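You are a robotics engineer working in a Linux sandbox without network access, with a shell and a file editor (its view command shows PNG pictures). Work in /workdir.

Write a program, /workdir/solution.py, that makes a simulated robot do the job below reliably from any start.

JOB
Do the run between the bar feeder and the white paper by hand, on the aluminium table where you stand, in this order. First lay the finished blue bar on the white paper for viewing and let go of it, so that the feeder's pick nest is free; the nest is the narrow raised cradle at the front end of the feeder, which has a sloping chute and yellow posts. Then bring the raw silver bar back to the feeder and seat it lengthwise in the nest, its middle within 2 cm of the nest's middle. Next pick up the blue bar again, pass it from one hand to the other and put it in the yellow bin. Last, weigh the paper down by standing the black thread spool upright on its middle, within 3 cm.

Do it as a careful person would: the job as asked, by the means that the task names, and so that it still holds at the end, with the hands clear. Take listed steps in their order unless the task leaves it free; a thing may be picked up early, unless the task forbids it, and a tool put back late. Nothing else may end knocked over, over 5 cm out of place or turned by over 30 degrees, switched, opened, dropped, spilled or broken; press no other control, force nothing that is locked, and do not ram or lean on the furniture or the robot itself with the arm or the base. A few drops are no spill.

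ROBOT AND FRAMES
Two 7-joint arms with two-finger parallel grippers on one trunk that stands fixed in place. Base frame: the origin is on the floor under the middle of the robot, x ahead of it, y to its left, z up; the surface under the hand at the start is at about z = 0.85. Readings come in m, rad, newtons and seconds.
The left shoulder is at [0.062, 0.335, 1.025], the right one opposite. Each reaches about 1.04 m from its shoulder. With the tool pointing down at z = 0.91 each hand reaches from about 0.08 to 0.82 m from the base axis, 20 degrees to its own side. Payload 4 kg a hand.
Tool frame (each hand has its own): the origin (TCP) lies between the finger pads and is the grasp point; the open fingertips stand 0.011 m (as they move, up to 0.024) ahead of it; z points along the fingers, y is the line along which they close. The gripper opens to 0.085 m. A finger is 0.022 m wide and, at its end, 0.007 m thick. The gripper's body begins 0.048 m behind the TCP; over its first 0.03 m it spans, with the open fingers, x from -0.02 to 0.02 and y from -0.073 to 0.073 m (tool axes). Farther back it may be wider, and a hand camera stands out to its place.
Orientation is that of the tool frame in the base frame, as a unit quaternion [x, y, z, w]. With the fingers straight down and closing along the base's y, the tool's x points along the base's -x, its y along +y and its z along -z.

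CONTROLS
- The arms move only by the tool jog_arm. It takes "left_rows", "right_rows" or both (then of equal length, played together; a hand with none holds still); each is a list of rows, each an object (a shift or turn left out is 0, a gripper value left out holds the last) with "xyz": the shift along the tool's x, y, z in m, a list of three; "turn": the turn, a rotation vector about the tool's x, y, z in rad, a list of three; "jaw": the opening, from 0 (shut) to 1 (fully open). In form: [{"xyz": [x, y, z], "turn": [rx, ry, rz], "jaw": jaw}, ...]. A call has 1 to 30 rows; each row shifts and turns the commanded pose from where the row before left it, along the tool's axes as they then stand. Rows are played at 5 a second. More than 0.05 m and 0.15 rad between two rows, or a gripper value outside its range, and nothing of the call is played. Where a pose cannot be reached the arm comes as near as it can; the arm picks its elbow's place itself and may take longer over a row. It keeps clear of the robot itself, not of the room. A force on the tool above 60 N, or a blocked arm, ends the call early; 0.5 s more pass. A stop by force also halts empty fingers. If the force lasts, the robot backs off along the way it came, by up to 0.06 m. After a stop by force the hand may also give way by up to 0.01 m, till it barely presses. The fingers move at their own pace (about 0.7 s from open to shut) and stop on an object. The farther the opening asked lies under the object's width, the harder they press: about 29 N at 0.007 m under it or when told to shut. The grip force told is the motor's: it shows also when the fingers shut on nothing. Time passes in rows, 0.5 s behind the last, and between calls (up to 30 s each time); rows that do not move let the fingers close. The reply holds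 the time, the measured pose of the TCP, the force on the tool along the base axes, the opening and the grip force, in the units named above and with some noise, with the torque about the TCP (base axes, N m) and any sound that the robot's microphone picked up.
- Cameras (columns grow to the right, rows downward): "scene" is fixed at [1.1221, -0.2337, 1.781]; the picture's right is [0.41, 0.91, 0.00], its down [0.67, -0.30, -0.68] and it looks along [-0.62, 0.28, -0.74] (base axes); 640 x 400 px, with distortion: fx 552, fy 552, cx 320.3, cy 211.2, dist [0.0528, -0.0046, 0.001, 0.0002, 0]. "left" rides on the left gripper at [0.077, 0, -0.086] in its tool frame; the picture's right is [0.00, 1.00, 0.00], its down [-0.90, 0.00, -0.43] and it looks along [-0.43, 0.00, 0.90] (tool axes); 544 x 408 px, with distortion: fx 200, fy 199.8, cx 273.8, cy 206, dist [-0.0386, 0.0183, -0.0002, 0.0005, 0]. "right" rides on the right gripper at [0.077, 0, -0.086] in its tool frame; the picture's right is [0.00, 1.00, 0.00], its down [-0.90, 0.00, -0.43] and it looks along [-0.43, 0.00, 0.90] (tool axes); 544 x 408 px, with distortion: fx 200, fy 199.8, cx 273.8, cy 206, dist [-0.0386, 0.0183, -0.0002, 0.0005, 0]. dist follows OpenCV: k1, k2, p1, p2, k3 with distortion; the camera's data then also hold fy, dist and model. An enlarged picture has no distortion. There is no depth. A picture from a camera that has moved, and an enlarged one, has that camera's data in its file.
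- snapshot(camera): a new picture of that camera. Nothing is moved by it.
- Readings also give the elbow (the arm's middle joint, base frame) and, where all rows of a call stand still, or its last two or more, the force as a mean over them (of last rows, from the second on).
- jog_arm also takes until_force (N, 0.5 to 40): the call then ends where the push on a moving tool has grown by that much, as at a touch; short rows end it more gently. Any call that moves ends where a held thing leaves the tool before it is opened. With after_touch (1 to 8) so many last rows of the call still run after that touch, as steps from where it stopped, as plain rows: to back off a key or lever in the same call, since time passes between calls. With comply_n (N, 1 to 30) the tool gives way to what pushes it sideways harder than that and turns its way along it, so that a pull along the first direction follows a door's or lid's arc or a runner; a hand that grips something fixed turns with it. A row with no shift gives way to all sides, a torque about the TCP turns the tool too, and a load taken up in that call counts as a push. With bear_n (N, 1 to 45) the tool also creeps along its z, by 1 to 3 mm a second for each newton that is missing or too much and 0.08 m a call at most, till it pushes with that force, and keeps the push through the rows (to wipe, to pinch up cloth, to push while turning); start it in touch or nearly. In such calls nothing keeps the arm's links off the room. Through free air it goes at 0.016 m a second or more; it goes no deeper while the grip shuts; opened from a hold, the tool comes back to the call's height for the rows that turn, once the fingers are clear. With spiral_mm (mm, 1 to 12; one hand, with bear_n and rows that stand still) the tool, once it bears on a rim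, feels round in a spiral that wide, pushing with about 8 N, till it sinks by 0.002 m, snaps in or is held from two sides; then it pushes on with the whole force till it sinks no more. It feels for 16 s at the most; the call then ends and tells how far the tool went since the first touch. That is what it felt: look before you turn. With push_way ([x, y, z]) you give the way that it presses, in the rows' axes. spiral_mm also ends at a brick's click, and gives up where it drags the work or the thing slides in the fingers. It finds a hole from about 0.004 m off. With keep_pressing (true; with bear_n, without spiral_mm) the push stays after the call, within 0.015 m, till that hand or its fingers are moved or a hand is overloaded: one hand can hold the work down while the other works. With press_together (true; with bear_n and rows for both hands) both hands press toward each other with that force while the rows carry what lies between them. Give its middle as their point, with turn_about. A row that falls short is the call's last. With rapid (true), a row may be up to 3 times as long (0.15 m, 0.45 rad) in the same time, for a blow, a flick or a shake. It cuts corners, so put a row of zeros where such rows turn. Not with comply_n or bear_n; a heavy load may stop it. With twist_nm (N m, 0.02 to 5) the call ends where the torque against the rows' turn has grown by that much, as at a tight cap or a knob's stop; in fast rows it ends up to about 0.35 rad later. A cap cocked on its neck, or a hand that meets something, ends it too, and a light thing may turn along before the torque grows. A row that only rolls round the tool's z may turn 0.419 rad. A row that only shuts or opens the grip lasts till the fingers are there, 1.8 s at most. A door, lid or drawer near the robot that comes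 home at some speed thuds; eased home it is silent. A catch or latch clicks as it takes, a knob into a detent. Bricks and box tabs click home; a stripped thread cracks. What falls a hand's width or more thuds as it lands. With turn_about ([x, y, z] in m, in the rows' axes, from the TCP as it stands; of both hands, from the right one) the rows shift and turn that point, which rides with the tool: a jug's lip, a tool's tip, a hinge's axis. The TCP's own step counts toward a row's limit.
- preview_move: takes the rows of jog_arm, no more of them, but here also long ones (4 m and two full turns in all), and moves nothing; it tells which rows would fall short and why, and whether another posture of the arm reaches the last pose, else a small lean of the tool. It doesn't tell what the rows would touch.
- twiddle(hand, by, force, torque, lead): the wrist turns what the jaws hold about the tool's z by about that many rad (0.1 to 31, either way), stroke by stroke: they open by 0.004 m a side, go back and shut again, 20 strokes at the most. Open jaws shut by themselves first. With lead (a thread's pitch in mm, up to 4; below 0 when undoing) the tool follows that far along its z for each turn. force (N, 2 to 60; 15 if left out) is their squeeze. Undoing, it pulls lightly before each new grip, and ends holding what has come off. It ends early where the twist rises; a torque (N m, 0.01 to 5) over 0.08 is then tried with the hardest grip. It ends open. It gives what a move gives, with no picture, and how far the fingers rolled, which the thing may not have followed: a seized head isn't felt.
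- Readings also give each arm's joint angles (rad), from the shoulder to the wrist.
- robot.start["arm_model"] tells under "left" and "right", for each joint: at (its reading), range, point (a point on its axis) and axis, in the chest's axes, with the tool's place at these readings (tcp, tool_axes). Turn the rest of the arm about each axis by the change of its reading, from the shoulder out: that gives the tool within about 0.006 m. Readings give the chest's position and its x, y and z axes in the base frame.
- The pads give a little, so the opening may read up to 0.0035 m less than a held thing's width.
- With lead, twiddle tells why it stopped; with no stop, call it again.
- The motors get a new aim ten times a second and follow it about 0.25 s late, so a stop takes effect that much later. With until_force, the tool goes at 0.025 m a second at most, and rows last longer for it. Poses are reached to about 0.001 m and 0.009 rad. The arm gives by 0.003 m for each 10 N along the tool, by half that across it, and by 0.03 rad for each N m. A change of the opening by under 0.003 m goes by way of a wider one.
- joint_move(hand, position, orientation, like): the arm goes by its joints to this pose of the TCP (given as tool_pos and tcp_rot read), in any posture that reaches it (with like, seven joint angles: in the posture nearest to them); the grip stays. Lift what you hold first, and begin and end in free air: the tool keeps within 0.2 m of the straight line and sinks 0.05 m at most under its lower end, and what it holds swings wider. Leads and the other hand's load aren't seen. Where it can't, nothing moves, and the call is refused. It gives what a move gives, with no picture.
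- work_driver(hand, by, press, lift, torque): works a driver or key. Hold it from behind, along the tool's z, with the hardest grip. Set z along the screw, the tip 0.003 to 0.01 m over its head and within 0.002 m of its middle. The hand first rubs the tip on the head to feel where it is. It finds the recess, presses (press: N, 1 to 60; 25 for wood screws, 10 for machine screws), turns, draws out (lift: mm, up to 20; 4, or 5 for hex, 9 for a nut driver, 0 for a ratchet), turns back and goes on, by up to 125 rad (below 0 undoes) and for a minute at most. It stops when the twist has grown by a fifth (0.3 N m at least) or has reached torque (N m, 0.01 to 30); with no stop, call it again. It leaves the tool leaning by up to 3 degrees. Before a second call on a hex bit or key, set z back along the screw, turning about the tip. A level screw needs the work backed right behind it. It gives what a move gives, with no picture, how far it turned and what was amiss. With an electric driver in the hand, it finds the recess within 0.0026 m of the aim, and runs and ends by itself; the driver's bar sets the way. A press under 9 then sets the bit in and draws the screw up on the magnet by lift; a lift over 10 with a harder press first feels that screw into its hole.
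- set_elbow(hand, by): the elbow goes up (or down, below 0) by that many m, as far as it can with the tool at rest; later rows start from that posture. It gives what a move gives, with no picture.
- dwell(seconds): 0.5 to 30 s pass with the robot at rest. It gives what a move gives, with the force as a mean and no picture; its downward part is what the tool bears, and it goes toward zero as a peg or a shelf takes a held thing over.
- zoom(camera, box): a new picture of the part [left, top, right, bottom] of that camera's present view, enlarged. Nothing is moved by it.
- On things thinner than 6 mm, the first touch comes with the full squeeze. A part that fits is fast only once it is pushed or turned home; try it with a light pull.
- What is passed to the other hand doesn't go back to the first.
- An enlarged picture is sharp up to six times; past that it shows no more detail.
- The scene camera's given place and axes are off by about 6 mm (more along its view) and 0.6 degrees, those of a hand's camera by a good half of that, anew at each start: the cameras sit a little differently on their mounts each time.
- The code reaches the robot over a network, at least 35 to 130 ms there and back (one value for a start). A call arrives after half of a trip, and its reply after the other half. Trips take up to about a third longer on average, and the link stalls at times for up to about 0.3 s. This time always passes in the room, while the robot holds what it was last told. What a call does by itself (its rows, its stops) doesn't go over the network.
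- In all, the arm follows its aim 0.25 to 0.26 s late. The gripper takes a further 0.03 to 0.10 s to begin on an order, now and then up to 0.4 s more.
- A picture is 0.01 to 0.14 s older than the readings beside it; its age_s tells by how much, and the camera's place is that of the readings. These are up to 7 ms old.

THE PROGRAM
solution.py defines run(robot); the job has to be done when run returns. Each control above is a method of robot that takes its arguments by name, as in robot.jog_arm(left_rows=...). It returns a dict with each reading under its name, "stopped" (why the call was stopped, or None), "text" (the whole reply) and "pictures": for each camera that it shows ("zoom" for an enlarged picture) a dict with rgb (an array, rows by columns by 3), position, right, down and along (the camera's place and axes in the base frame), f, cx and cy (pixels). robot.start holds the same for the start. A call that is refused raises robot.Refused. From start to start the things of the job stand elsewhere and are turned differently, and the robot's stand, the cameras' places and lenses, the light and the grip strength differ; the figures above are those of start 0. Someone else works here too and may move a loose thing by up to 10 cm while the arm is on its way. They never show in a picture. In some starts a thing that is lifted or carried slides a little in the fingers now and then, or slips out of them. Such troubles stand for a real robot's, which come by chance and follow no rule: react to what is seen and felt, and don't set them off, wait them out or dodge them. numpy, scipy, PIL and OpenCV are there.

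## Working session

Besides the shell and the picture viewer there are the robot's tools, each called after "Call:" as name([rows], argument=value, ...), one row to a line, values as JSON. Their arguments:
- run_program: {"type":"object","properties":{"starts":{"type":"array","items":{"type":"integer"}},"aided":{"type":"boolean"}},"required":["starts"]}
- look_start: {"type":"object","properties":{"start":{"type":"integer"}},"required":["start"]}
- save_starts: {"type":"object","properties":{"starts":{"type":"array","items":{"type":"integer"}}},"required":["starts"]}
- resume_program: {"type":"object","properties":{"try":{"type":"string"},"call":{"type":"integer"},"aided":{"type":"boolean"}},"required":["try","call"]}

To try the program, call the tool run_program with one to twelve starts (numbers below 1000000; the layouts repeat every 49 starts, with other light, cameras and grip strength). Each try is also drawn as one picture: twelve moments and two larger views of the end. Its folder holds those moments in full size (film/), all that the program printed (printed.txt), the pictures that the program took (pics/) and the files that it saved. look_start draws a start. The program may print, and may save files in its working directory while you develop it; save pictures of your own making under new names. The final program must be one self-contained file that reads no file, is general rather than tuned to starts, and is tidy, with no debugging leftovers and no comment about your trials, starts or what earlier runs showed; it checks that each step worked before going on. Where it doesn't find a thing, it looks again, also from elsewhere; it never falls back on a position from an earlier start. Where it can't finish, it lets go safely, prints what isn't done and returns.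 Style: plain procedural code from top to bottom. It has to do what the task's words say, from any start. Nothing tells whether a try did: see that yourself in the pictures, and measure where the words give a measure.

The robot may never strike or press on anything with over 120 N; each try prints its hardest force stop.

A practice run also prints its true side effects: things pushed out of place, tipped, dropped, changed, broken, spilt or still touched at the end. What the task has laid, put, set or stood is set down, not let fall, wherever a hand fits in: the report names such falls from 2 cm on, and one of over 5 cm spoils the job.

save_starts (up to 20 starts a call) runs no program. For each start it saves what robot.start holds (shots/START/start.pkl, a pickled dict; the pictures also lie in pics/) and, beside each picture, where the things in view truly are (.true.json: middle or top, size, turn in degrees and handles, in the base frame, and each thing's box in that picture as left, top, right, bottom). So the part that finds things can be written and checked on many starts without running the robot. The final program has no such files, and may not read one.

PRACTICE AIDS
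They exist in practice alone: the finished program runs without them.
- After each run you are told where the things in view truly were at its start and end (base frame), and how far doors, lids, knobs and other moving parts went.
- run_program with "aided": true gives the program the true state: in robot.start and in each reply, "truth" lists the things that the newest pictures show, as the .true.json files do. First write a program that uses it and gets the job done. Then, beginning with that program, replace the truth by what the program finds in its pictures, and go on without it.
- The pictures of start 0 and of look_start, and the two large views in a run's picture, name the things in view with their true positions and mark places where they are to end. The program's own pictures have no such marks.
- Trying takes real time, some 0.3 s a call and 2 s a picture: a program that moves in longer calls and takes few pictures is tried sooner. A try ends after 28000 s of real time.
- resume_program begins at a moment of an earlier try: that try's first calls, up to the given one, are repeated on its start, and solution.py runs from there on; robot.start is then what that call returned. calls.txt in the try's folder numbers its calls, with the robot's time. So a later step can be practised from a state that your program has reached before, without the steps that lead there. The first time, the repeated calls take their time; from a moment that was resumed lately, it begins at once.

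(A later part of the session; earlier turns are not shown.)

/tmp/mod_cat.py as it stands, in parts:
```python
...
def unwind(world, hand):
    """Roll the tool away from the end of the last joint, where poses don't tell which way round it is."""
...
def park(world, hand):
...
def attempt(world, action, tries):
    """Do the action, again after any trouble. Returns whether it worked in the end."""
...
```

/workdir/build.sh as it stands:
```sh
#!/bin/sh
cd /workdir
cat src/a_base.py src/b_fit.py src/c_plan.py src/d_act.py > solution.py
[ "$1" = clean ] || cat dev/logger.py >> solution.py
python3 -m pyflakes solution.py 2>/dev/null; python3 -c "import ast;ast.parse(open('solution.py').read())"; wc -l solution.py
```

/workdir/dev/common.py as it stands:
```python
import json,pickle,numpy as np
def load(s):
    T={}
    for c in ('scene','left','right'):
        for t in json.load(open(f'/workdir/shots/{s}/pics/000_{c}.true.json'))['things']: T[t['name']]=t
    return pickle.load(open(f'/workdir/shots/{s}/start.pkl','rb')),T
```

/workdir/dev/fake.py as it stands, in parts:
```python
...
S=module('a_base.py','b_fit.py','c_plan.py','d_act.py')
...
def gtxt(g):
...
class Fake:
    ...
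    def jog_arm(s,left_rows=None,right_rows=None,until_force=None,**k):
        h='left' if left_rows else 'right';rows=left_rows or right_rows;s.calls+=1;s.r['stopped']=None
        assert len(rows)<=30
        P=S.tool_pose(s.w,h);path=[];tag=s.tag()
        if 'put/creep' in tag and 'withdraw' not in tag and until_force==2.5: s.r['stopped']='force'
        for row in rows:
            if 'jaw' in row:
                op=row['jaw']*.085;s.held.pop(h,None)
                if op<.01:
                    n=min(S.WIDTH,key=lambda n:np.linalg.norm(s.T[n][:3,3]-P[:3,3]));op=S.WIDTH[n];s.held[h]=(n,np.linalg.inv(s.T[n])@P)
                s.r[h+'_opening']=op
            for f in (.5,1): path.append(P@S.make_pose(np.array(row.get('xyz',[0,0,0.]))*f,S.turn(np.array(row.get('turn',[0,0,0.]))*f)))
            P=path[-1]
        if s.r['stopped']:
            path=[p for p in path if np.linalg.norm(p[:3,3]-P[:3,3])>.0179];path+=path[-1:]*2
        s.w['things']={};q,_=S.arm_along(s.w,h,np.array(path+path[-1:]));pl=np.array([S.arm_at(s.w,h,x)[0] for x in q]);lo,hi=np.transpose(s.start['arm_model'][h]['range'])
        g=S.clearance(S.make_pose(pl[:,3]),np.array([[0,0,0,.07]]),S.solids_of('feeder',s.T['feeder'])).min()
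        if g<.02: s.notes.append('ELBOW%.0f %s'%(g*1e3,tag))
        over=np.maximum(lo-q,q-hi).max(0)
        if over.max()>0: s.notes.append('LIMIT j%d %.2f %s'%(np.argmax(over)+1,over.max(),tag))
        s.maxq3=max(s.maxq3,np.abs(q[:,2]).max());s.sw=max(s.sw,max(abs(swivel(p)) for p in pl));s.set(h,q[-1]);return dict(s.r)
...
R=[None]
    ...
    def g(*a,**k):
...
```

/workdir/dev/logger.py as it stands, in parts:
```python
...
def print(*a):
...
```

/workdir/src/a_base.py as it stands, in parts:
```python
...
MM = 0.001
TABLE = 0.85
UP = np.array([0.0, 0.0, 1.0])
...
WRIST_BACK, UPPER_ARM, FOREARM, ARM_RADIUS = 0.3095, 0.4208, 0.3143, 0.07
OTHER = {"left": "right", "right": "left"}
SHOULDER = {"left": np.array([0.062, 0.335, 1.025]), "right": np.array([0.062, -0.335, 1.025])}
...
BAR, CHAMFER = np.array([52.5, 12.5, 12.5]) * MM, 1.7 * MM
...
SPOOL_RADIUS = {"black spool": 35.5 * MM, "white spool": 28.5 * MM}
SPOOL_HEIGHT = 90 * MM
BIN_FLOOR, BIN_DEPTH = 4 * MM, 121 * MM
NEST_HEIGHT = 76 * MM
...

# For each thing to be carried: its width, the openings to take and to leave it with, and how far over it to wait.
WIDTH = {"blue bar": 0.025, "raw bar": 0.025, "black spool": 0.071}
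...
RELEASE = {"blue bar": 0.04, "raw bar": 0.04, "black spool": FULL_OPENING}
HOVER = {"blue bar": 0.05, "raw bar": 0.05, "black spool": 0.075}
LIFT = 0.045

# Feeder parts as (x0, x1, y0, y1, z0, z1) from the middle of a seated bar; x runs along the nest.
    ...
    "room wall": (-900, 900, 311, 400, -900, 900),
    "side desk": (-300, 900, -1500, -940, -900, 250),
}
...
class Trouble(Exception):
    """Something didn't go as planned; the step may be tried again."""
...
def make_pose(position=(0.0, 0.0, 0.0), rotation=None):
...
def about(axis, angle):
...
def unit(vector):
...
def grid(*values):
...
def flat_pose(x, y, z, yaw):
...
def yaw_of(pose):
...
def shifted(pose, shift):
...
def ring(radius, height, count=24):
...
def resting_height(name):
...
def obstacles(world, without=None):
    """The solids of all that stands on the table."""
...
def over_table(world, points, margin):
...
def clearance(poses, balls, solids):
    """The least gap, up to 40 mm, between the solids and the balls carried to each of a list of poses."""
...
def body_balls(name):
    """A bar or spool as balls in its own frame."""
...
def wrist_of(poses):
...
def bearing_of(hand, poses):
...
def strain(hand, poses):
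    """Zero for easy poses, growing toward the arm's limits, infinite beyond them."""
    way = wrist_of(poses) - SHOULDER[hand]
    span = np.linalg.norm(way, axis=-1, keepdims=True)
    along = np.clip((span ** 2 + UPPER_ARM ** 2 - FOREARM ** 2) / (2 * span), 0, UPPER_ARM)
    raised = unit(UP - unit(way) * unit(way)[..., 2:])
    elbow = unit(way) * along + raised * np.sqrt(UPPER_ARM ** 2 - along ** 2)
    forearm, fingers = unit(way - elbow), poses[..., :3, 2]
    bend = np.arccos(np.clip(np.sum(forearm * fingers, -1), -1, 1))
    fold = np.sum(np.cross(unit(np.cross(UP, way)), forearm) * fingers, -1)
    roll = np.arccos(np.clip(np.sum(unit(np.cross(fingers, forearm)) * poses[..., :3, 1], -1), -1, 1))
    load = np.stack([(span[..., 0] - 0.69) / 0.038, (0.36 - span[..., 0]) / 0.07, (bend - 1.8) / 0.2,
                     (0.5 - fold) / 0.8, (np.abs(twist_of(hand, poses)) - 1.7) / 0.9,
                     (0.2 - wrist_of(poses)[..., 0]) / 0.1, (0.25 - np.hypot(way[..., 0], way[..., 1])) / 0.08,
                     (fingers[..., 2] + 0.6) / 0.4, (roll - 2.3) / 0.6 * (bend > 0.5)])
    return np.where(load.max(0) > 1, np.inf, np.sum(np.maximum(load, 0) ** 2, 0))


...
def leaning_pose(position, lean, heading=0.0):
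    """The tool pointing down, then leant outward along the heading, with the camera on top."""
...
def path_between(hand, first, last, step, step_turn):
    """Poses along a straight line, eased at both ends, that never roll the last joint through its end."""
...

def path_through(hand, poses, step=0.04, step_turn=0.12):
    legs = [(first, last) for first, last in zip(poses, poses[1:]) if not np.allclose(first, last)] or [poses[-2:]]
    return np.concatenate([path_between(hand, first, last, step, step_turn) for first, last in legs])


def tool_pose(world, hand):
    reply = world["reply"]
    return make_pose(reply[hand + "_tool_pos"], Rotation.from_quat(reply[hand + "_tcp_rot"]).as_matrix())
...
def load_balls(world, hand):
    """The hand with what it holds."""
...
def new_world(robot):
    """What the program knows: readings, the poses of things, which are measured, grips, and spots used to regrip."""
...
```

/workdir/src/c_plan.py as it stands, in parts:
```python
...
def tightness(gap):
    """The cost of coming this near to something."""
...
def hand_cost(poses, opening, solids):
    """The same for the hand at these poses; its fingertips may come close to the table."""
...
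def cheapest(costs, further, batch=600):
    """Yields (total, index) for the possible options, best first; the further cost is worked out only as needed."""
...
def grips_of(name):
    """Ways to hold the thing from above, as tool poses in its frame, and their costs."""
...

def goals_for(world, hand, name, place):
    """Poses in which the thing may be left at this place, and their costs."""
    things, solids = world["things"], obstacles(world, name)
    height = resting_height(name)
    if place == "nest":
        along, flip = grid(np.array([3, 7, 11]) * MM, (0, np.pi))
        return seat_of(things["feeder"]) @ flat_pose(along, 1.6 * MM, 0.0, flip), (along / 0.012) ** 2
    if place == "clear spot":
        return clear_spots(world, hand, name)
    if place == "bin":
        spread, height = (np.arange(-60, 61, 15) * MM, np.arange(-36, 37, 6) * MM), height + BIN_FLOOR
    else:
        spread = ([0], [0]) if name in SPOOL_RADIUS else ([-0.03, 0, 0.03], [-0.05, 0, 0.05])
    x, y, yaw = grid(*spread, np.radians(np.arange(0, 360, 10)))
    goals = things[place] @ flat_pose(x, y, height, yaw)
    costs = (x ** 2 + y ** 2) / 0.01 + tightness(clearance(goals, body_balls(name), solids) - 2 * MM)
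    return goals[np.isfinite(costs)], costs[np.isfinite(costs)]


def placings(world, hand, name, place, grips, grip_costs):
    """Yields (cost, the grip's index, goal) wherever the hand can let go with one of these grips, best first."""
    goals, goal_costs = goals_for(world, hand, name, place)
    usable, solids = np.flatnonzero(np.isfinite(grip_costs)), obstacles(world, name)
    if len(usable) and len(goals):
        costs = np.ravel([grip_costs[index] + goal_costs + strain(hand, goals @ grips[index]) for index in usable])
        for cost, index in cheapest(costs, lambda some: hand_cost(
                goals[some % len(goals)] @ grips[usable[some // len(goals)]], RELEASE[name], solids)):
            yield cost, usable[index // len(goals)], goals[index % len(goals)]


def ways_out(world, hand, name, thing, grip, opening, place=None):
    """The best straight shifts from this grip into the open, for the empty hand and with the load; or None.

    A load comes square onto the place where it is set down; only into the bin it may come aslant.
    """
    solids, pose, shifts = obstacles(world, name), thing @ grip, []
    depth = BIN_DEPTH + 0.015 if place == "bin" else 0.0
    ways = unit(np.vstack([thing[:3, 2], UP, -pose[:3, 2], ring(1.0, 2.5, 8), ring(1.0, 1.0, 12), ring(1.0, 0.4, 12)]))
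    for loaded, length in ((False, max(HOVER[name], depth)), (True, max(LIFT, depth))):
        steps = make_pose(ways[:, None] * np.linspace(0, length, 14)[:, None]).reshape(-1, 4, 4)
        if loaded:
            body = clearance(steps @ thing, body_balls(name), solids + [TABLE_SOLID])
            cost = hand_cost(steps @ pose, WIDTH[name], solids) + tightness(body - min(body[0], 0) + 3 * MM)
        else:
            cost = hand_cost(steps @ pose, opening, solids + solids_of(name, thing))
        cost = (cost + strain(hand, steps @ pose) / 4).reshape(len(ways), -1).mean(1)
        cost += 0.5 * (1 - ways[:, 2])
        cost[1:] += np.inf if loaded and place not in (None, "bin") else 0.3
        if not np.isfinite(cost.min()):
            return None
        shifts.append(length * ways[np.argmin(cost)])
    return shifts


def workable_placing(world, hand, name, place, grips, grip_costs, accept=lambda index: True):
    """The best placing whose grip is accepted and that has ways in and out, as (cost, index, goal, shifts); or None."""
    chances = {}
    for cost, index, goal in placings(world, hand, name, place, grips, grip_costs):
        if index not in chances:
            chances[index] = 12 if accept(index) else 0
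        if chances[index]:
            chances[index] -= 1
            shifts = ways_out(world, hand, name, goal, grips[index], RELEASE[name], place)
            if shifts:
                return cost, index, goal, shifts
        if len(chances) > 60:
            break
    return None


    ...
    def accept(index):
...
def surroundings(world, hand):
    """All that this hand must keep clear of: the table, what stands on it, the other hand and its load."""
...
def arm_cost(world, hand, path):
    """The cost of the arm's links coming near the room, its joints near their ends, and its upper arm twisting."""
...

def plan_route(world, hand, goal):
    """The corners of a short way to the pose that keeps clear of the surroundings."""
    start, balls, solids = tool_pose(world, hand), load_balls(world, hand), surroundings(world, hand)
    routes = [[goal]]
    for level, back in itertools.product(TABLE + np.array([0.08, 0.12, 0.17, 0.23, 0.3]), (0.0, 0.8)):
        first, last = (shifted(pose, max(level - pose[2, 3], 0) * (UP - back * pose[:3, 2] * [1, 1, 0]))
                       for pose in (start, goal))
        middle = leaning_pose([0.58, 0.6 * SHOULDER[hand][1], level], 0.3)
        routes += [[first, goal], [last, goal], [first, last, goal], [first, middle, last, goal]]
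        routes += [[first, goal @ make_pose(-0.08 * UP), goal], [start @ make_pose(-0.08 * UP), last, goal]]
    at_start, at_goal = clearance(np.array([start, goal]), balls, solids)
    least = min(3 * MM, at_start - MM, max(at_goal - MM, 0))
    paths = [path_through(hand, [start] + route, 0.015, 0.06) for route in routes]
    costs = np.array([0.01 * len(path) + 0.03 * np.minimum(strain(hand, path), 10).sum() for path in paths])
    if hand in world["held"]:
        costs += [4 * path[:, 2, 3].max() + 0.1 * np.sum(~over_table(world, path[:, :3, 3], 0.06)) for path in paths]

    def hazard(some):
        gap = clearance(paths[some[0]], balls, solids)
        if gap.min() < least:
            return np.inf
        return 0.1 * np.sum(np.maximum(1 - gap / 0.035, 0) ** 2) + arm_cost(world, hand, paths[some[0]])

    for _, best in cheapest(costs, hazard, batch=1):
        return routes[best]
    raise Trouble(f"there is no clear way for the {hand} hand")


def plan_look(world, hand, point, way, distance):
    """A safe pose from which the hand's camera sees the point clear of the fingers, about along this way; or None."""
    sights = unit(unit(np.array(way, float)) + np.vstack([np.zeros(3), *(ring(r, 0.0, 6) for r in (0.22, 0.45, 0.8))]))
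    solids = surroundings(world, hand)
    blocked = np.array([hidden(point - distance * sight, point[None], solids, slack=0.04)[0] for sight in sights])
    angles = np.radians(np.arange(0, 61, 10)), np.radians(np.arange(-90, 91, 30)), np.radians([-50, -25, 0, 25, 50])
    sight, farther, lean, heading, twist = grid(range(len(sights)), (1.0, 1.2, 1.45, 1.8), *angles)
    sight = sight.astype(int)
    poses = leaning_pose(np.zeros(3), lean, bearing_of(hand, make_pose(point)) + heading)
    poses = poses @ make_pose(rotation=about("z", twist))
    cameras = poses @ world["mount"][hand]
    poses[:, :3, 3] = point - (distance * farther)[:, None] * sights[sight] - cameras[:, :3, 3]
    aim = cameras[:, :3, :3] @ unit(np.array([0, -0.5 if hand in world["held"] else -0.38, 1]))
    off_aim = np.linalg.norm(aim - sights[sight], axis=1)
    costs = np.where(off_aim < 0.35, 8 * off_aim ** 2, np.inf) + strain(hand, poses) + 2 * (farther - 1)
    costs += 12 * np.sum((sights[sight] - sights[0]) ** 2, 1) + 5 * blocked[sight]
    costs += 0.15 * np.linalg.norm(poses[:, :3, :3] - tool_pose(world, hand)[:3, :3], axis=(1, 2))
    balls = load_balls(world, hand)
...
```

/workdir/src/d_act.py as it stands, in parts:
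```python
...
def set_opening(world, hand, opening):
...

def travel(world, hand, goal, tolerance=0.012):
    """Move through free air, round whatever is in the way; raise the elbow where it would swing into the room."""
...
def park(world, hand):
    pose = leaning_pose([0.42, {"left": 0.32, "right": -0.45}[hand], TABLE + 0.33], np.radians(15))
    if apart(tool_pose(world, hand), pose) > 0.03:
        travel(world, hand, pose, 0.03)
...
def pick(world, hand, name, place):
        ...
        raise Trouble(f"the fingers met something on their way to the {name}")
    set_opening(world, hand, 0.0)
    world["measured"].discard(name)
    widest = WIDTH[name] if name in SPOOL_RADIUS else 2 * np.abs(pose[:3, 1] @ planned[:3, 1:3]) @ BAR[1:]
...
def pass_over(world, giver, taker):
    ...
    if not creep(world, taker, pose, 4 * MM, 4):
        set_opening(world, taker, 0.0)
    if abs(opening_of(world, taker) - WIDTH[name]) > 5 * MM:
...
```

```bash
cd /workdir; python3 - <<'EOF'
def sub(f,a,b):
    s=open(f).read(); assert s.count(a)==1,(f,a,s.count(a)); open(f,'w').write(s.replace(a,b))
A,C,D='src/a_base.py','src/c_plan.py','src/d_act.py'
sub(A,'''OTHER = {"left"''','''FULL_SPAN = 0.724  # from shoulder to wrist; any more and the elbow may lock straight
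OTHER = {"left"''')
sub(A,'''np.stack([(span[..., 0] - 0.69) / 0.038, (0.36 - span[..., 0]) / 0.07, (bend - 1.8) / 0.2,''','''np.stack([1 + (span[..., 0] - FULL_SPAN) / 0.038, (0.36 - span[..., 0]) / 0.07, (bend - 1.8) / 0.2,''')
sub(A,'''def path_through(hand, poses, step=0.04, step_turn=0.12):
    legs = [(first, last) for first, last in zip(poses, poses[1:]) if not np.allclose(first, last)] or [poses[-2:]]
    return np.concatenate([path_between(hand, first, last, step, step_turn) for first, last in legs])
''','''def path_through(hand, poses, step=0.04, step_turn=0.12):
    """Poses along the lines from each pose to the next, drawn in where they would stretch the arm too far."""
    legs = [(first, last) for first, last in zip(poses, poses[1:]) if not np.allclose(first, last)] or [poses[-2:]]
    path = np.concatenate([path_between(hand, first, last, step, step_turn) for first, last in legs])
    way = wrist_of(path) - SHOULDER[hand]
    return shifted(path, unit(way) * np.minimum(FULL_SPAN + MM - np.linalg.norm(way, axis=1, keepdims=True), 0))
''')
sub(A,'''    "side desk": (-300, 900, -1500, -940, -900, 250),''','''    "side desk": (-300, 900, -1500, -940, -900, 400),''')
sub(A,'''LIFT = 0.045
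''','''LIFT = {"blue bar": 0.045, "raw bar": 0.045, "black spool": 0.056}
''')
sub(A,'''# For each thing to be carried: its width, the openings to take and to leave it with, and how far over it to wait.''','''# For each thing to be carried: its width, the openings to take and to leave it with, and how far the empty hand
# and the loaded hand draw away from where it rests.''')
sub(C,'''    depth = BIN_DEPTH + 0.015 if place == "bin" else 0.0
''','''    depth = OVER_BIN if place == "bin" else 0.0
''')
sub(C,'max(LIFT, depth)','max(LIFT[name], depth)')
sub(A,'BIN_FLOOR, BIN_DEPTH = 4 * MM, 121 * MM','BIN_FLOOR, OVER_BIN = 4 * MM, 136 * MM')
sub(C,'''    if len(usable) and len(goals):
        costs = np.ravel([grip_costs[index] + goal_costs + strain(hand, goals @ grips[index]) for index in usable])
        for cost, index in cheapest(costs, lambda some: hand_cost(
                goals[some % len(goals)] @ grips[usable[some // len(goals)]], RELEASE[name], solids)):
            yield cost, usable[index // len(goals)], goals[index % len(goals)]
''','''
    def further(some):
        poses = goals[some % len(goals)] @ grips[usable[some // len(goals)]]
        raised = shifted(poses, (OVER_BIN if place == "bin" else LIFT[name]) * UP)
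        return hand_cost(poses, RELEASE[name], solids) + np.minimum(strain(hand, raised), 2)

    if len(usable) and len(goals):
        costs = np.ravel([grip_costs[index] + goal_costs + strain(hand, goals @ grips[index]) for index in usable])
        for cost, index in cheapest(costs, further):
            yield cost, usable[index // len(goals)], goals[index % len(goals)]
''')
sub(D,'''    pose = leaning_pose([0.42, {"left": 0.32, "right": -0.45}[hand], TABLE + 0.33], np.radians(15))
''','''    y = 0.32 if hand == "left" else max(-0.45, world["things"].get("feeder", np.eye(4))[1, 3] - 0.76)
    pose = leaning_pose([0.42, y, TABLE + 0.33], np.radians(15))
''')
sub(D,'''    set_opening(world, hand, 0.0)
    world["measured"].discard(name)''','''    squeeze(world, hand, name)
    world["measured"].discard(name)''')
sub(D,'''        set_opening(world, taker, 0.0)''','''        squeeze(world, taker, name)''')
sub(D,'''def travel(world, hand, goal, tolerance=0.012):''','''def squeeze(world, hand, name):
    """Grip with full force, but not so far that the fingers could catch a spool by its core if it slips."""
    set_opening(world, hand, WIDTH[name] - 0.018 if name in SPOOL_RADIUS else 0.0)


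def travel(world, hand, goal, tolerance=0.012):''')
sub('dev/fake.py','''                if op<.01:''','''                if 'squeeze' in tag:''')
EOF
./build.sh; cd dev; OMP_NUM_THREADS=1 timeout 500 python3 - <<'EOF'
from fake import *
for k in (3,5,1,10):
    r=R[0]=Fake(k)
    w=S.new_world(r);w['things']=dict(r.T);del w['things']['blue bar']
    grips,gc=S.grips_of('blue bar')
    n=0;seen={}
    print(k,w['things']['bin'][:2,3],np.degrees(S.yaw_of(w['things']['bin'])))
    for cost,i,goal in S.placings(w,'right','blue bar','bin',grips,gc):
        if gtxt(grips[i]) in seen: continue
        seen[gtxt(grips[i])]=1
        sh=S.ways_out(w,'right','blue bar',goal,grips[i],.04,'bin')
        pose=goal@grips[i];sp=lambda p:np.linalg.norm(S.wrist_of(p)-S.SHOULDER['right']).round(3)
        print('  %.2f'%cost,gtxt(grips[i]),'hand %.2f'%S.hand_cost(pose[None],.04,S.obstacles(w,'blue bar'))[0],sh and [(S.unit(x),sp(S.shifted(pose,x))) for x in sh],sp(pose),(np.linalg.inv(w['things']['bin'])@goal)[:2,3]*1e3)
        n+=1
        if n>(9 if k==3 else 2): break
EOF
```

```text
1705 solution.py
3 [ 0.86 -0.49] 78.0
  4.05 p-30a32 hand 0.42 None 0.72 [15. -6.]
  4.14 p-30a40 hand 0.46 [(array([-0.26, -0.26,  0.93]), np.float64(0.718)), (array([0.  , 0.71, 0.71]), np.float64(0.723))] 0.711 [-0. -6.]
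  4.74 p-38a32 hand 0.83 [(array([-0.26, -0.26,  0.93]), np.float64(0.722)), (array([-0.26, -0.26,  0.93]), np.float64(0.722))] 0.713 [ 15. -12.]
  4.85 p-30a24 hand 0.66 None 0.72 [ 15. -12.]
  4.96 p-38a40 hand 0.80 [(array([-0.26, -0.26,  0.93]), np.float64(0.722)), (array([-0.26, -0.26,  0.93]), np.float64(0.722))] 0.712 [15. -6.]
  6.06 p-38a16 hand 1.52 None 0.723 [ 45. -12.]
  6.92 p-38a8 hand 3.09 None 0.724 [ 45. -18.]
  7.81 p-38a24 hand 3.19 None 0.723 [30. -6.]
  9.57 p-45a32 hand 4.53 [(array([-0.26,  0.26,  0.93]), np.float64(0.7)), (array([-0.26,  0.26,  0.93]), np.float64(0.7))] 0.719 [ 30. -18.]
  13.11 p-45a40 hand 8.03 [(array([-0.26, -0.26,  0.93]), np.float64(0.723)), (array([-0.26, -0.26,  0.93]), np.float64(0.723))] 0.717 [ 30. -12.]
5 [ 0.85 -0.44] -156.0
  0.41 p-30a8 hand 0.18 [(array([0., 0., 1.]), np.float64(0.688)), (array([0., 0., 1.]), np.float64(0.688))] 0.648 [15. 18.]
  0.41 p-30a16 hand 0.04 [(array([0., 0., 1.]), np.float64(0.693)), (array([0., 0., 1.]), np.float64(0.693))] 0.653 [15. 12.]
  0.61 p-30a24 hand 0.00 [(array([0., 0., 1.]), np.float64(0.688)), (array([0., 0., 1.]), np.float64(0.688))] 0.649 [30. 12.]
1 [ 0.58 -0.52] 174.00000000000003
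  0.05 p-15a0 hand 0.00 [(array([0., 0., 1.]), np.float64(0.58)), (array([0., 0., 1.]), np.float64(0.58))] 0.524 [ -0. -12.]
  0.08 p-15a8 hand 0.00 [(array([0., 0., 1.]), np.float64(0.585)), (array([0., 0., 1.]), np.float64(0.585))] 0.53 [-0. -6.]
  0.12 p-0a0 hand 0.12 [(array([0., 0., 1.]), np.float64(0.627)), (array([0., 0., 1.]), np.float64(0.627))] 0.574 [0. 0.]
10 [ 0.58 -0.22] -7.0
  0.05 p-15a0 hand 0.00 [(array([0., 0., 1.]), np.float64(0.57)), (array([0., 0., 1.]), np.float64(0.57))] 0.513 [  0. -12.]
  0.08 p-15a8 hand 0.00 [(array([0., 0., 1.]), np.float64(0.575)), (array([0., 0., 1.]), np.float64(0.575))] 0.519 [ 0. -6.]
  0.12 p-0a0 hand 0.12 [(array([0., 0., 1.]), np.float64(0.612)), (array([0., 0., 1.]), np.float64(0.612))] 0.557 [0. 0.]
```

```bash
cd /workdir; python3 - <<'EOF'
def sub(f,a,b):
    s=open(f).read(); assert s.count(a)==1,(f,a,s.count(a)); open(f,'w').write(s.replace(a,b))
A,C,D='src/a_base.py','src/c_plan.py','src/d_act.py'
sub(C,'''            cost = hand_cost(steps @ pose, WIDTH[name], solids) + tightness(body - min(body[0], 0) + 3 * MM)
''','''            body += -2 * MM if place == "bin" else 3 * MM - min(body[0], 0)
            cost = hand_cost(steps @ pose, WIDTH[name], solids) + tightness(body)
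''')
EOF
./build.sh; cd dev; cat > t_bin.py <<'EOF'
from fake import *
k=int(sys.argv[1])
r=R[0]=Fake(k)
w=S.new_world(r);w['things']=dict(r.T);del w['things']['blue bar']
grips,gc=S.grips_of('blue bar')
rng=np.random.default_rng(0)
for name in sys.argv[2:]:
    idx=[i for i in range(len(grips)) if gtxt(grips[i])==name]
    out=[]
    for n in range(8):
        pin=S.make_pose(S.PINCH);g=grips[idx[1]]@pin@S.make_pose(rng.normal(0,.0015,3)*[1,0,1],S.about('y',rng.normal(0,.04)))@np.linalg.inv(pin)
        t=time.time();p=S.workable_placing(w,'right','blue bar','bin',g[None],np.zeros(1))
        out.append(p and '%.1f%s'%(p[0],np.round(S.unit(p[3][1]),1)))
    print(name,out,'%.1fs'%(time.time()-t))
EOF
OMP_NUM_THREADS=1 timeout 500 python3 t_bin.py 3 p-30a40 p-38a32 p-38a40 p-30a32 p-22a40 p-38a24
```

```text
1706 solution.py
p-30a40 ['2.9[0.  0.7 0.7]', '3.4[0.  0.7 0.7]', '3.3[0.  0.7 0.7]', None, '3.2[0.  0.7 0.7]', '3.3[0.  0.7 0.7]', None, '3.2[0.  0.7 0.7]'] 0.6s
p-38a32 ['9.6[-0.3 -0.3  0.9]', None, None, None, '3.1[0.  0.7 0.7]', '8.3[-0.3 -0.3  0.9]', '3.3[-0.3 -0.3  0.9]', '3.5[-0.3 -0.3  0.9]'] 0.5s
p-38a40 [None, '13.1[0.  0.4 0.9]', '3.2[0.  0.7 0.7]', '4.3[-0.3  0.3  0.9]', '3.3[0.  0.7 0.7]', None, None, None] 0.3s
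p-30a32 [None, None, None, '4.1[-0.4 -0.6  0.7]', None, None, None, None] 1.1s
p-22a40 [None, None, None, None, None, None, None, None] 0.1s
p-38a24 ['6.5[-0.3  0.3  0.9]', '3.1[-0.4 -0.6  0.7]', '7.0[-0.3 -0.3  0.9]', '6.7[-0.3  0.3  0.9]', '7.2[-0.3 -0.3  0.9]', '6.9[-0.3 -0.3  0.9]', None, '3.7[0.  0.7 0.7]'] 0.8s
```

```bash
cd /workdir; python3 - <<'EOF'
def sub(f,a,b):
    s=open(f).read(); assert s.count(a)==1,(f,a,s.count(a)); open(f,'w').write(s.replace(a,b))
A,C,D='src/a_base.py','src/c_plan.py','src/d_act.py'
sub(C,'''def goals_for(world, hand, name, place):
    """Poses in which the thing may be left at this place, and their costs."""
    things, solids = world["things"], obstacles(world, name)
    height = resting_height(name)
''','''def goals_for(world, hand, name, place):
    """Poses in which the thing may be left at this place, and their costs; in the bin also with one end first."""
    things, solids = world["things"], obstacles(world, name)
    height, tilts = resting_height(name), (0, -0.1, 0.1, -0.2, 0.2) if place == "bin" and hand in world["held"] else [0]
''')
sub(C,'''    x, y, yaw = grid(*spread, np.radians(np.arange(0, 360, 10)))
    goals = things[place] @ flat_pose(x, y, height, yaw)
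    costs = (x ** 2 + y ** 2) / 0.01 + tightness(clearance(goals, body_balls(name), solids) - 2 * MM)
''','''    x, y, yaw, tilt = grid(*spread, np.radians(np.arange(0, 360, 10)), tilts)
    goals = things[place] @ flat_pose(x, y, height + BAR[0] * np.abs(tilt), yaw) @ make_pose(rotation=about("y", tilt))
    costs = (x ** 2 + y ** 2) / 0.01 + 15 * np.abs(tilt)
    costs += tightness(clearance(goals, body_balls(name), solids) - 2 * MM)
''')
sub(C,'''            chances[index] = 12 if accept(index) else 0''','''            chances[index] = max(12, 80 // len(grips)) if accept(index) else 0''')
sub('dev/t_bin.py',"rng=np","w['held']['right']=0\nrng=np")
EOF
./build.sh; awk 'length>120{print FILENAME": "FNR}' src/*.py; cd dev; OMP_NUM_THREADS=1 timeout 500 python3 fake.py '[3,36]' v > f1.txt 2>&1 & OMP_NUM_THREADS=1 timeout 500 python3 t_bin.py 3 p-30a40 p-38a32 p-38a40 p-30a32 p-22a40 p-38a24; wait; cat f1.txt
```

```text
1707 solution.py
p-30a40 ['2.9[0.  0.7 0.7]', '3.4[0.  0.7 0.7]', '3.3[0.  0.7 0.7]', '4.9[-0.3 -0.3  0.9]', '3.2[0.  0.7 0.7]', '3.3[0.  0.7 0.7]', '4.8[-0.3 -0.3  0.9]', '3.2[0.  0.7 0.7]'] 1.3s
p-38a32 ['6.0[0.  0.7 0.7]', '4.9[-0.3 -0.3  0.9]', '5.7[-0.3 -0.3  0.9]', '5.4[-0.3 -0.3  0.9]', '3.1[0.  0.7 0.7]', '5.8[0.  0.7 0.7]', '3.3[-0.3 -0.3  0.9]', '3.5[-0.3 -0.3  0.9]'] 1.2s
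p-38a40 ['5.6[0.  0.4 0.9]', '5.1[0.  0.4 0.9]', '3.2[0.  0.7 0.7]', '4.3[-0.3  0.3  0.9]', '3.3[0.  0.7 0.7]', '4.6[-0.3 -0.3  0.9]', '4.5[0.  0.4 0.9]', '4.8[0.  0.4 0.9]'] 1.9s
p-30a32 ['5.5[0.  0.7 0.7]', '5.6[0.  0.7 0.7]', '4.6[-0.4 -0.6  0.7]', '4.1[-0.4 -0.6  0.7]', '4.6[0.  0.7 0.7]', '4.9[-0.3 -0.3  0.9]', '5.4[-0.3 -0.3  0.9]', '4.5[0.  0.7 0.7]'] 2.6s
p-22a40 ['6.3[-0.2 -0.1  1. ]', '4.8[0.  0.7 0.7]', '4.9[0.  0.7 0.7]', '5.9[-0.2 -0.1  1. ]', '6.1[0.  0.7 0.7]', '6.1[0.  0.7 0.7]', '6.5[0.  0.7 0.7]', None] 9.3s
p-38a24 ['6.2[-0.3 -0.3  0.9]', '3.1[-0.4 -0.6  0.7]', '5.7[-0.3 -0.3  0.9]', '5.9[-0.3 -0.3  0.9]', '7.2[-0.3 -0.3  0.9]', '6.2[-0.3 -0.3  0.9]', '5.0[-0.3 -0.3  0.9]', '3.7[0.  0.7 0.7]'] 1.8s
3 102s c78 q3 0.5 sw 24 blue>paper:p-30a-40 | raw >clear:p-7a8 | raw >nest:p-45a0 | blue>other:p-38a-32 | HO p-30a40 z[ 0.  -0.7 -0.7] | TROUBLE: THERE IS NO CLEAR WAY FOR THE RIGHT HAND. | TROUBLE: THERE IS NO CLEAR WAY FOR THE RIGHT HAND. | TROUBLE: THERE IS NO CLEAR WAY FOR THE RIGHT HAND. | TROUBLE: THERE IS NO CLEAR WAY FOR THE RIGHT HAND. | TROUBLE: THERE IS NO CLEAR WAY FOR THE RIGHT HAND. | TROUBLE: THERE IS NO CLEAR WAY FOR THE RIGHT HAND. | TROUBLE: THERE IS NO CLEAR WAY FOR THE RIGHT HAND. | TROUBLE: THERE IS NO CLEAR WAY FOR THE RIGHT HAND. | TROUBLE: THERE IS NO CLEAR WAY FOR THE RIGHT HAND. | TROUBLE: T
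36 82s c84 q3 0.9 sw 37 LIMIT j6 0.01 survey/unwind | LIMIT j6 0.01 survey/set_opening | LIMIT j6 0.01 survey/look_round/go_to_lookout | blue>paper:p-7a16 | raw >nest:p-0a-8 | blue>other:p-0a-32 | HO p7a16 z[ 0.  -0.7 -0.7] | blac>paper:p-0a0
```

```bash
cd /workdir; python3 - <<'EOF'
C='src/c_plan.py'
s=open(C).read()
a=s.index('def plan_route('); b=s.index('def plan_look(')
s=s[:a]+'''def routes_between(hand, start, goal):
    """Yields lists of routes to try: first straight or over a height, then with ends that lead off sideways."""
    routes = [[goal]]
    for level, back in itertools.product(TABLE + np.array([0.08, 0.12, 0.17, 0.23, 0.3]), (0.0, 0.8)):
        first, last = (shifted(pose, max(level - pose[2, 3], 0) * (UP - back * pose[:3, 2] * [1, 1, 0]))
                       for pose in (start, goal))
        middle = leaning_pose([0.58, 0.6 * SHOULDER[hand][1], level], 0.3)
        routes += [[first, goal], [last, goal], [first, last, goal], [first, middle, last, goal]]
        routes += [[first, goal @ make_pose(-0.08 * UP), goal], [start @ make_pose(-0.08 * UP), last, goal]]
    yield routes
    ways = np.vstack([0.15 * UP, ring(0.1, 0.06, 8)])
    for between in ([], [middle]):
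        yield [[shifted(start, away), *between, shifted(goal, toward), goal] for away in ways for toward in ways]


def plan_route(world, hand, goal):
    """The corners of a short way to the pose that keeps clear of the surroundings."""
    start, balls, solids = tool_pose(world, hand), load_balls(world, hand), surroundings(world, hand)
    at_start, at_goal = clearance(np.array([start, goal]), balls, solids)
    least = min(3 * MM, at_start - MM, max(at_goal - MM, 0))

    def effort(path):
        carrying = 4 * path[:, 2, 3].max() + 0.1 * np.sum(~over_table(world, path[:, :3, 3], 0.06)) if loaded else 0
        return 0.01 * len(path) + 0.03 * np.minimum(strain(hand, path), 10).sum() + carrying

    def hazard(path):
        gap = clearance(path, balls, solids)
        if gap.min() < least:
            return np.inf
        return 0.1 * np.sum(np.maximum(1 - gap / 0.035, 0) ** 2) + arm_cost(world, hand, path)

    loaded = hand in world["held"]
    for routes in routes_between(hand, start, goal):
        paths = [path_through(hand, [start] + route, 0.015, 0.06) for route in routes]
        for _, best in cheapest(np.array([effort(path) for path in paths]), lambda some: hazard(paths[some[0]]), 1):
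            return routes[best]
    raise Trouble(f"there is no clear way for the {hand} hand")


'''+s[b:]
s=s.replace('''    def effort(path):
        carrying = 4 * path[:, 2, 3].max() + 0.1 * np.sum(~over_table(world, path[:, :3, 3], 0.06)) if loaded else 0
        return 0.01 * len(path) + 0.03 * np.minimum(strain(hand, path), 10).sum() + carrying
''','''    def effort(path):
        cost = 0.01 * len(path) + 0.03 * np.minimum(strain(hand, path), 10).sum()
        if hand in world["held"]:
            cost += 4 * path[:, 2, 3].max() + 0.1 * np.sum(~over_table(world, path[:, :3, 3], 0.06))
        return cost
''').replace('''    loaded = hand in world["held"]
    for routes''','''    for routes''')
open(C,'w').write(s)
EOF
./build.sh; awk 'length>120{print FILENAME": "FNR}' src/*.py; cd dev; cat > t_bins.py <<'EOF'
from fake import *
rng=np.random.default_rng(int(sys.argv[1]))
for n in range(int(sys.argv[2])):
    k=int(rng.choice([3,5,1,37,36,0]));r=R[0]=Fake(k);t=time.time()
    f=r.T['feeder'][:3,3]
    far=rng.random()<.7
    r.T['bin']=S.flat_pose(f[0]+(rng.uniform(-.12,-.03) if far else rng.uniform(-.36,-.2)),f[1]+rng.uniform(-.72,-.6),.85,rng.uniform(0,6.3))
    r.T['blue bar']=S.shifted(r.T['paper'],.0125*S.UP)@S.flat_pose(0.,0.,0.,float(S.bearing_of('left',r.T['paper'])-S.yaw_of(r.T['paper'])))
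    w=S.new_world(r);w['things']=dict(r.T)
    for h in('left','right'): S.unwind(w,h);S.park(w,h)
    S.attempt(w,S.pass_blue_bar_to_bin,3)
    print(k,'%.0fs c%d'%(time.time()-t,r.calls),np.round(r.T['bin'][:2,3],2),'%.0f'%np.degrees(S.yaw_of(r.T['bin'])),' | '.join(r.notes)[:300],flush=True)
EOF
(OMP_NUM_THREADS=1 timeout 200 python3 fake.py '[3]' v > f1.txt 2>&1; OMP_NUM_THREADS=1 timeout 360 python3 t_bins.py 1 12 >> f1.txt 2>&1 ) & OMP_NUM_THREADS=1 timeout 550 python3 t_bins.py 2 18; wait; cat f1.txt
```

```text
1719 solution.py
0 28s c32 [ 0.71 -0.47] -143 blue>other:p-15a-32 | HO p-15a0 z[ 0.3 -0.4 -0.9]
5 30s c32 [ 0.58 -0.53] 99 blue>other:p-38a-32 | HO p-15a16 z[ 0.  -0.7 -0.7]
5 30s c32 [ 0.8  -0.48] -118 blue>other:p-38a-32 | HO p-22a24 z[ 0.  -0.7 -0.7]
37 31s c32 [ 0.75 -0.42] -113 blue>other:p-22a-32 | HO p-15a24 z[ 0.  -0.7 -0.7]
1 27s c32 [ 0.82 -0.47] -38 blue>other:p-38a-32 | HO p-22a24 z[ 0.  -0.7 -0.7]
1 25s c32 [ 0.6  -0.42] 170 blue>other:p-38a-32 | HO p-15a16 z[ 0.  -0.7 -0.7]
37 30s c32 [ 0.7  -0.51] -41 blue>other:p-22a-32 | HO p-15a24 z[ 0.  -0.7 -0.7]
36 30s c32 [ 0.62 -0.21] 147 LIMIT j6 0.01 unwind | LIMIT j6 0.01 park | blue>other:p-0a-32 | HO p7a16 z[ 0.  -0.7 -0.7]
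37 28s c32 [ 0.77 -0.48] -38 blue>other:p-22a-32 | HO p-15a0 z[ 0.3 -0.4 -0.9]
37 26s c32 [ 0.77 -0.47] -110 blue>other:p-22a-32 | HO p-22a32 z[ 0.  -0.7 -0.7]
37 25s c32 [ 0.71 -0.52] 14 blue>other:p-22a-32 | HO p-15a24 z[ 0.  -0.7 -0.7]
1 25s c32 [ 0.62 -0.43] -59 blue>other:p-38a-32 | HO p-15a16 z[ 0.  -0.7 -0.7]
1 21s c32 [ 0.65 -0.44] 147 blue>other:p-38a-32 | HO p-15a16 z[ 0.  -0.7 -0.7]
1 21s c32 [ 0.81 -0.51] -142 blue>other:p-38a-32 | HO p-22a24 z[ 0.  -0.7 -0.7]
3 34s c34 [ 0.87 -0.52] 163 blue>other:p-38a-32 | HO p-45a-8 z[ 0.  -0.7 -0.7] | set_elbow pass_blue_bar_to_bin/pass_over
3 36s c33 [ 0.85 -0.47] -22 blue>other:p-38a-32 | HO p-30a8 z[ 0.  -0.7 -0.7]
36 26s c32 [ 0.6  -0.22] -12 LIMIT j6 0.01 unwind | LIMIT j6 0.01 park | blue>other:p-0a-32 | HO p7a16 z[ 0.  -0.7 -0.7]
36 27s c32 [ 0.6  -0.22] 15 LIMIT j6 0.01 unwind | LIMIT j6 0.01 park | blue>other:p-0a-32 | HO p7a16 z[ 0.  -0.7 -0.7]
3 75s c96 q3 1.1 sw 55 blue>paper:p-30a-40 | raw >clear:p-7a8 | raw >nest:p-45a0 | blue>other:p-38a-32 | HO p-30a40 z[ 0.  -0.7 -0.7] | blac>paper:p-45a10
1 31s c32 [ 0.57 -0.42] 113 blue>other:p-38a-32 | HO p-15a16 z[ 0.  -0.7 -0.7]
37 29s c32 [ 0.77 -0.48] -162 blue>other:p-22a-32 | HO p-15a24 z[ 0.  -0.7 -0.7]
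3 28s c32 [ 0.64 -0.49] -75 blue>other:p-38a-32 | HO p-15a16 z[ 0.  -0.7 -0.7]
3 31s c32 [ 0.83 -0.52] 146 blue>other:p-38a-32 | HO p-22a24 z[ 0.  -0.7 -0.7]
0 35s c32 [ 0.71 -0.45] 175 blue>other:p-15a-32 | HO p-15a0 z[ 0.3 -0.4 -0.9]
5 28s c32 [ 0.7  -0.45] -165 blue>other:p-38a-32 | HO p-15a16 z[ 0.  -0.7 -0.7]
0 30s c32 [ 0.73 -0.42] 42 blue>other:p-15a-32 | HO p-15a0 z[ 0.3 -0.4 -0.9]
5 36s c33 [ 0.86 -0.46] -29 blue>other:p-38a-32 | HO p-30a8 z[ 0.  -0.7 -0.7]
1 26s c32 [ 0.83 -0.53] -129 blue>other:p-38a-32 | HO p-30a40 z[ 0.  -0.7 -0.7]
3 23s c32 [ 0.65 -0.5 ] -57 blue>other:p-38a-32 | HO p-15a16 z[ 0.  -0.7 -0.7]
37 21s c32 [ 0.76 -0.52] -64 blue>other:p-22a-32 | HO p-15a24 z[ 0.  -0.7 -0.7]
37 27s c32 [ 0.76 -0.51] -70 blue>other:p-22a-32 | HO p-22a32 z[ 0.  -0.7 -0.7]
```

```bash
cd /workdir; for n in paper bin feeder "raw bar"; do echo "$n"; grep -h "measure $n x" runs/0{06,07,08,09,10,11}*/events.txt | grep -v None | awk '{print $NF}' | sort -n | head -14 | tr '\n' ' '; echo; grep -h "measure $n x" runs/0{06,07,08,09,10,11}*/events.txt | grep None | awk '{print $NF}' | sort -rn | head -8 | tr '\n' ' '; echo; done; grep -H "measure paper" runs/0{06,07,08,09,10,11}*/events.txt | grep -v None | awk '$NF<0.42' | cut -c1-110; for k in 36 39 5 31; do echo $k; grep -A6 "slipped\|moved\." runs/011_start$k/events.txt | grep -i "trouble\|measure\|pick" | cut -c1-120 | head -24; done
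```

```text
paper
0.27 0.31 0.32 0.32 0.35 0.35 0.37 0.38 0.38 0.39 0.40 0.40 0.40 0.40 
0.25 0.25 0.25 0.25 0.25 0.25 0.19 0.19 
bin
0.42 0.42 0.43 0.44 0.44 0.49 0.50 0.50 0.50 0.50 0.50 0.50 0.50 0.50 

feeder
0.35 0.37 0.37 0.39 0.39 0.40 0.40 0.40 0.41 0.41 0.41 0.41 0.41 0.42 

raw bar
0.32 0.39 0.43 0.44 0.44 0.45 0.45 0.46 0.46 0.46 0.46 0.47 0.47 0.48 
0.47 0.46 0.45 0.44 0.43 0.43 0.43 0.42 
runs/009_start16/events.txt:368 measure paper x1 err [-1  2  0] sc 0.41
runs/010_start9/events.txt:208 measure paper x1 err [2 1 0] sc 0.39
runs/010_start9/events.txt:228 measure paper x1 err [1 1 0] sc 0.40
runs/010_start9/events.txt:274 measure paper x1 err [2 1 0] sc 0.38
runs/010_start9/events.txt:299 measure paper x1 err [2 0 0] sc 0.35
runs/010_start9/events.txt:340 measure paper x1 err [2 0 0] sc 0.32
runs/010_start9/events.txt:363 measure paper x1 err [2 0 0] sc 0.35
runs/010_start9/events.txt:404 measure paper x1 err [2 0 0] sc 0.37
runs/011_start28/events.txt:343 measure paper x1 [ 0.449 -0.425  0.85 ] sc 0.32
runs/011_start28/events.txt:368 measure paper x1 [ 0.449 -0.426  0.85 ] sc 0.31
runs/011_start36/events.txt:86 measure paper x1 [0.568 0.102 0.85 ] sc 0.27
runs/011_start36/events.txt:146 measure paper x1 [0.568 0.102 0.85 ] sc 0.40
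runs/011_start36/events.txt:312 measure paper x1 [0.566 0.11  0.85 ] sc 0.40
runs/011_start37/events.txt:59 measure paper x1 [ 0.717 -0.147  0.85 ] sc 0.38
runs/011_start37/events.txt:120 measure paper x1 [ 0.717 -0.148  0.85 ] sc 0.40
36
108 Trouble: the blue bar slipped out of the left hand.
110 measure paper x1 [0.568 0.102 0.85 ] sc 0.53
116 measure blue bar x3 None sc 0.53
124 measure blue bar x3 [0.63  0.31  0.862] sc 0.70
124 pick blue bar by left for paper: p-0 a0.0 h2.0 op 52 in [0. 0. 1.] out [0. 0. 1.]
128 measure blue bar x1 [0.63  0.311 0.862] sc 0.67
158 Trouble: the raw bar slipped out of the left hand.
162 measure raw bar x2 None sc 0.41
168 measure raw bar x2 [0.653 0.386 0.862] sc 0.51
168 pick raw bar by left for clear spot: p-15 a-40.0 h10.5 op 52 in [-0.2 -0.3  0.9] out [0. 0. 1.]
171 measure raw bar x1 [0.653 0.386 0.862] sc 0.60
188 Trouble: the raw bar has been moved.
188 pick raw bar by left for nest: p-15 a-8.0 h6.5 op 52 in [0. 0. 1.] out [0. 0. 1.]
191 measure raw bar x1 [0.811 0.262 0.862] sc 0.52
198 Trouble: the raw bar slipped out of the left hand.
202 measure raw bar x2 None sc 0.30
208 measure raw bar x2 [0.811 0.238 0.862] sc 0.54
208 pick raw bar by left for nest: p-15 a-8.0 h6.5 op 52 in [0. 0. 1.] out [0. 0. 1.]
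211 measure raw bar x1 [0.811 0.238 0.862] sc 0.58
239 Trouble: the blue bar slipped out of the left hand.
245 measure blue bar x3 [0.588 0.115 0.862] sc 0.69
251 measure blue bar x3 [0.588 0.115 0.862] sc 0.64
251 pick blue bar by left for other hand: p-0 a-32.0 h2.0 op 52 in [0. 0. 1.] out [0. 0. 1.]
254 measure blue bar x1 [0.588 0.115 0.862] sc 0.58
39
70 Trouble: the raw bar slipped out of the left hand.
74 measure raw bar x2 None sc 0.13
80 measure raw bar x2 None sc 0.11
84 measure raw bar x2 None sc 0.19
92 measure raw bar x2 [0.67  0.184 0.862] sc 0.58
92 pick raw bar by left for clear spot: p-7 a8.0 h3.4 op 52 in [0. 0. 1.] out [ 0.3 -0.3  0.9]
95 measure raw bar x1 [0.67  0.184 0.862] sc 0.62
120 Trouble: the raw bar slipped out of the left hand.
124 measure raw bar x2 None sc 0.03
130 measure raw bar x2 [0.647 0.042 0.862] sc 0.52
130 pick raw bar by left for nest: p-30 a-8.0 h8.2 op 52 in [0. 0. 1.] out [0. 0. 1.]
133 measure raw bar x1 [0.647 0.042 0.862] sc 0.56
214 Trouble: the black spool slipped out of the left hand.
216 measure paper x1 None sc 0.04
220 measure paper x1 [ 0.701 -0.11   0.85 ] sc 0.61
224 measure black spool x2 None sc 0.61
230 measure black spool x2 [ 0.693 -0.071  0.895] sc 0.61
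230 pick black spool by left for paper: p-22 a5.4 h-0.9 op 85 in [0. 0. 1.] out [0. 0. 1.]
234 measure black spool x1 [ 0.693 -0.071  0.895] sc 0.61
5
68 Trouble: the raw bar slipped out of the left hand.
72 measure raw bar x2 None sc 0.40
78 measure raw bar x2 None sc 0.24
82 measure raw bar x2 [0.79  0.14  0.862] sc 0.52
82 pick raw bar by left for clear spot: p-7 a0.0 h5.4 op 52 in [0. 0. 1.] out [0. 0. 1.]
85 measure raw bar x1 None sc 0.15
85 Trouble: the raw bar has been moved.
89 measure raw bar x2 None sc 0.09
95 measure raw bar x2 [0.757 0.219 0.862] sc 0.57
95 pick raw bar by left for clear spot: p-22 a0.0 h5.4 op 52 in [0. 0. 1.] out [0. 0. 1.]
100 measure raw bar x1 [0.757 0.219 0.862] sc 0.60
125 Trouble: the raw bar slipped out of the left hand.
129 measure raw bar x2 [0.701 0.261 0.862] sc 0.48
129 pick raw bar by left for nest: p-45 a0.0 h8.8 op 52 in [0. 0. 1.] out [0. 0. 1.]
132 measure raw bar x1 [0.709 0.259 0.862] sc 0.52
132 Trouble: the raw bar has been moved.
132 pick raw bar by left for nest: p-45 a0.0 h8.8 op 52 in [0. 0. 1.] out [0. 0. 1.]
135 measure raw bar x1 [0.709 0.259 0.862] sc 0.53
173 Trouble: the blue bar slipped out of the right hand.
179 measure blue bar x3 None sc 0.57
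187 measure blue bar x3 [ 0.677 -0.001  0.862] sc 0.62
187 pick blue bar by right for bin: p-22 a8.0 h5.4 op 52 in [0. 0. 1.] out [0. 0. 1.]
190 measure blue bar x1 [ 0.676 -0.001  0.862] sc 0.60
31
48 Trouble: the blue bar slipped out of the left hand.
50 measure paper x1 [ 0.669 -0.148  0.85 ] sc 0.62
56 measure blue bar x3 [ 0.669 -0.148  0.862] sc 0.70
56 pick blue bar by left for paper: p-22 a0.0 h5.4 op 52 in [0. 0. 1.] out [0. 0. 1.]
60 measure blue bar x1 [ 0.668 -0.148  0.862] sc 0.60grep: runs/006*/events.txt: No such file or directory
grep: runs/006*/events.txt: No such file or directory
grep: runs/006*/events.txt: No such file or directory
grep: runs/006*/events.txt: No such file or directory
grep: runs/006*/events.txt: No such file or directory
grep: runs/006*/events.txt: No such file or directory
grep: runs/006*/events.txt: No such file or directory
grep: runs/006*/events.txt: No such file or directory
grep: runs/006*/events.txt: No such file or directory
```

```bash
cd /workdir/dev; OMP_NUM_THREADS=1 python3 pic.py 3 0.8 011_start36:86 011_start36:146 010_start9:340 011_start37:59 011_start28:343 011_start28:233; grep "measure paper" ../runs/011_start36/events.txt
```

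```text
86 measure paper x1 [0.568 0.102 0.85 ] sc 0.27
110 measure paper x1 [0.568 0.102 0.85 ] sc 0.53
146 measure paper x1 [0.568 0.102 0.85 ] sc 0.40
287 measure paper x1 [0.57  0.107 0.85 ] sc 0.49
312 measure paper x1 [0.566 0.11  0.85 ] sc 0.40
```

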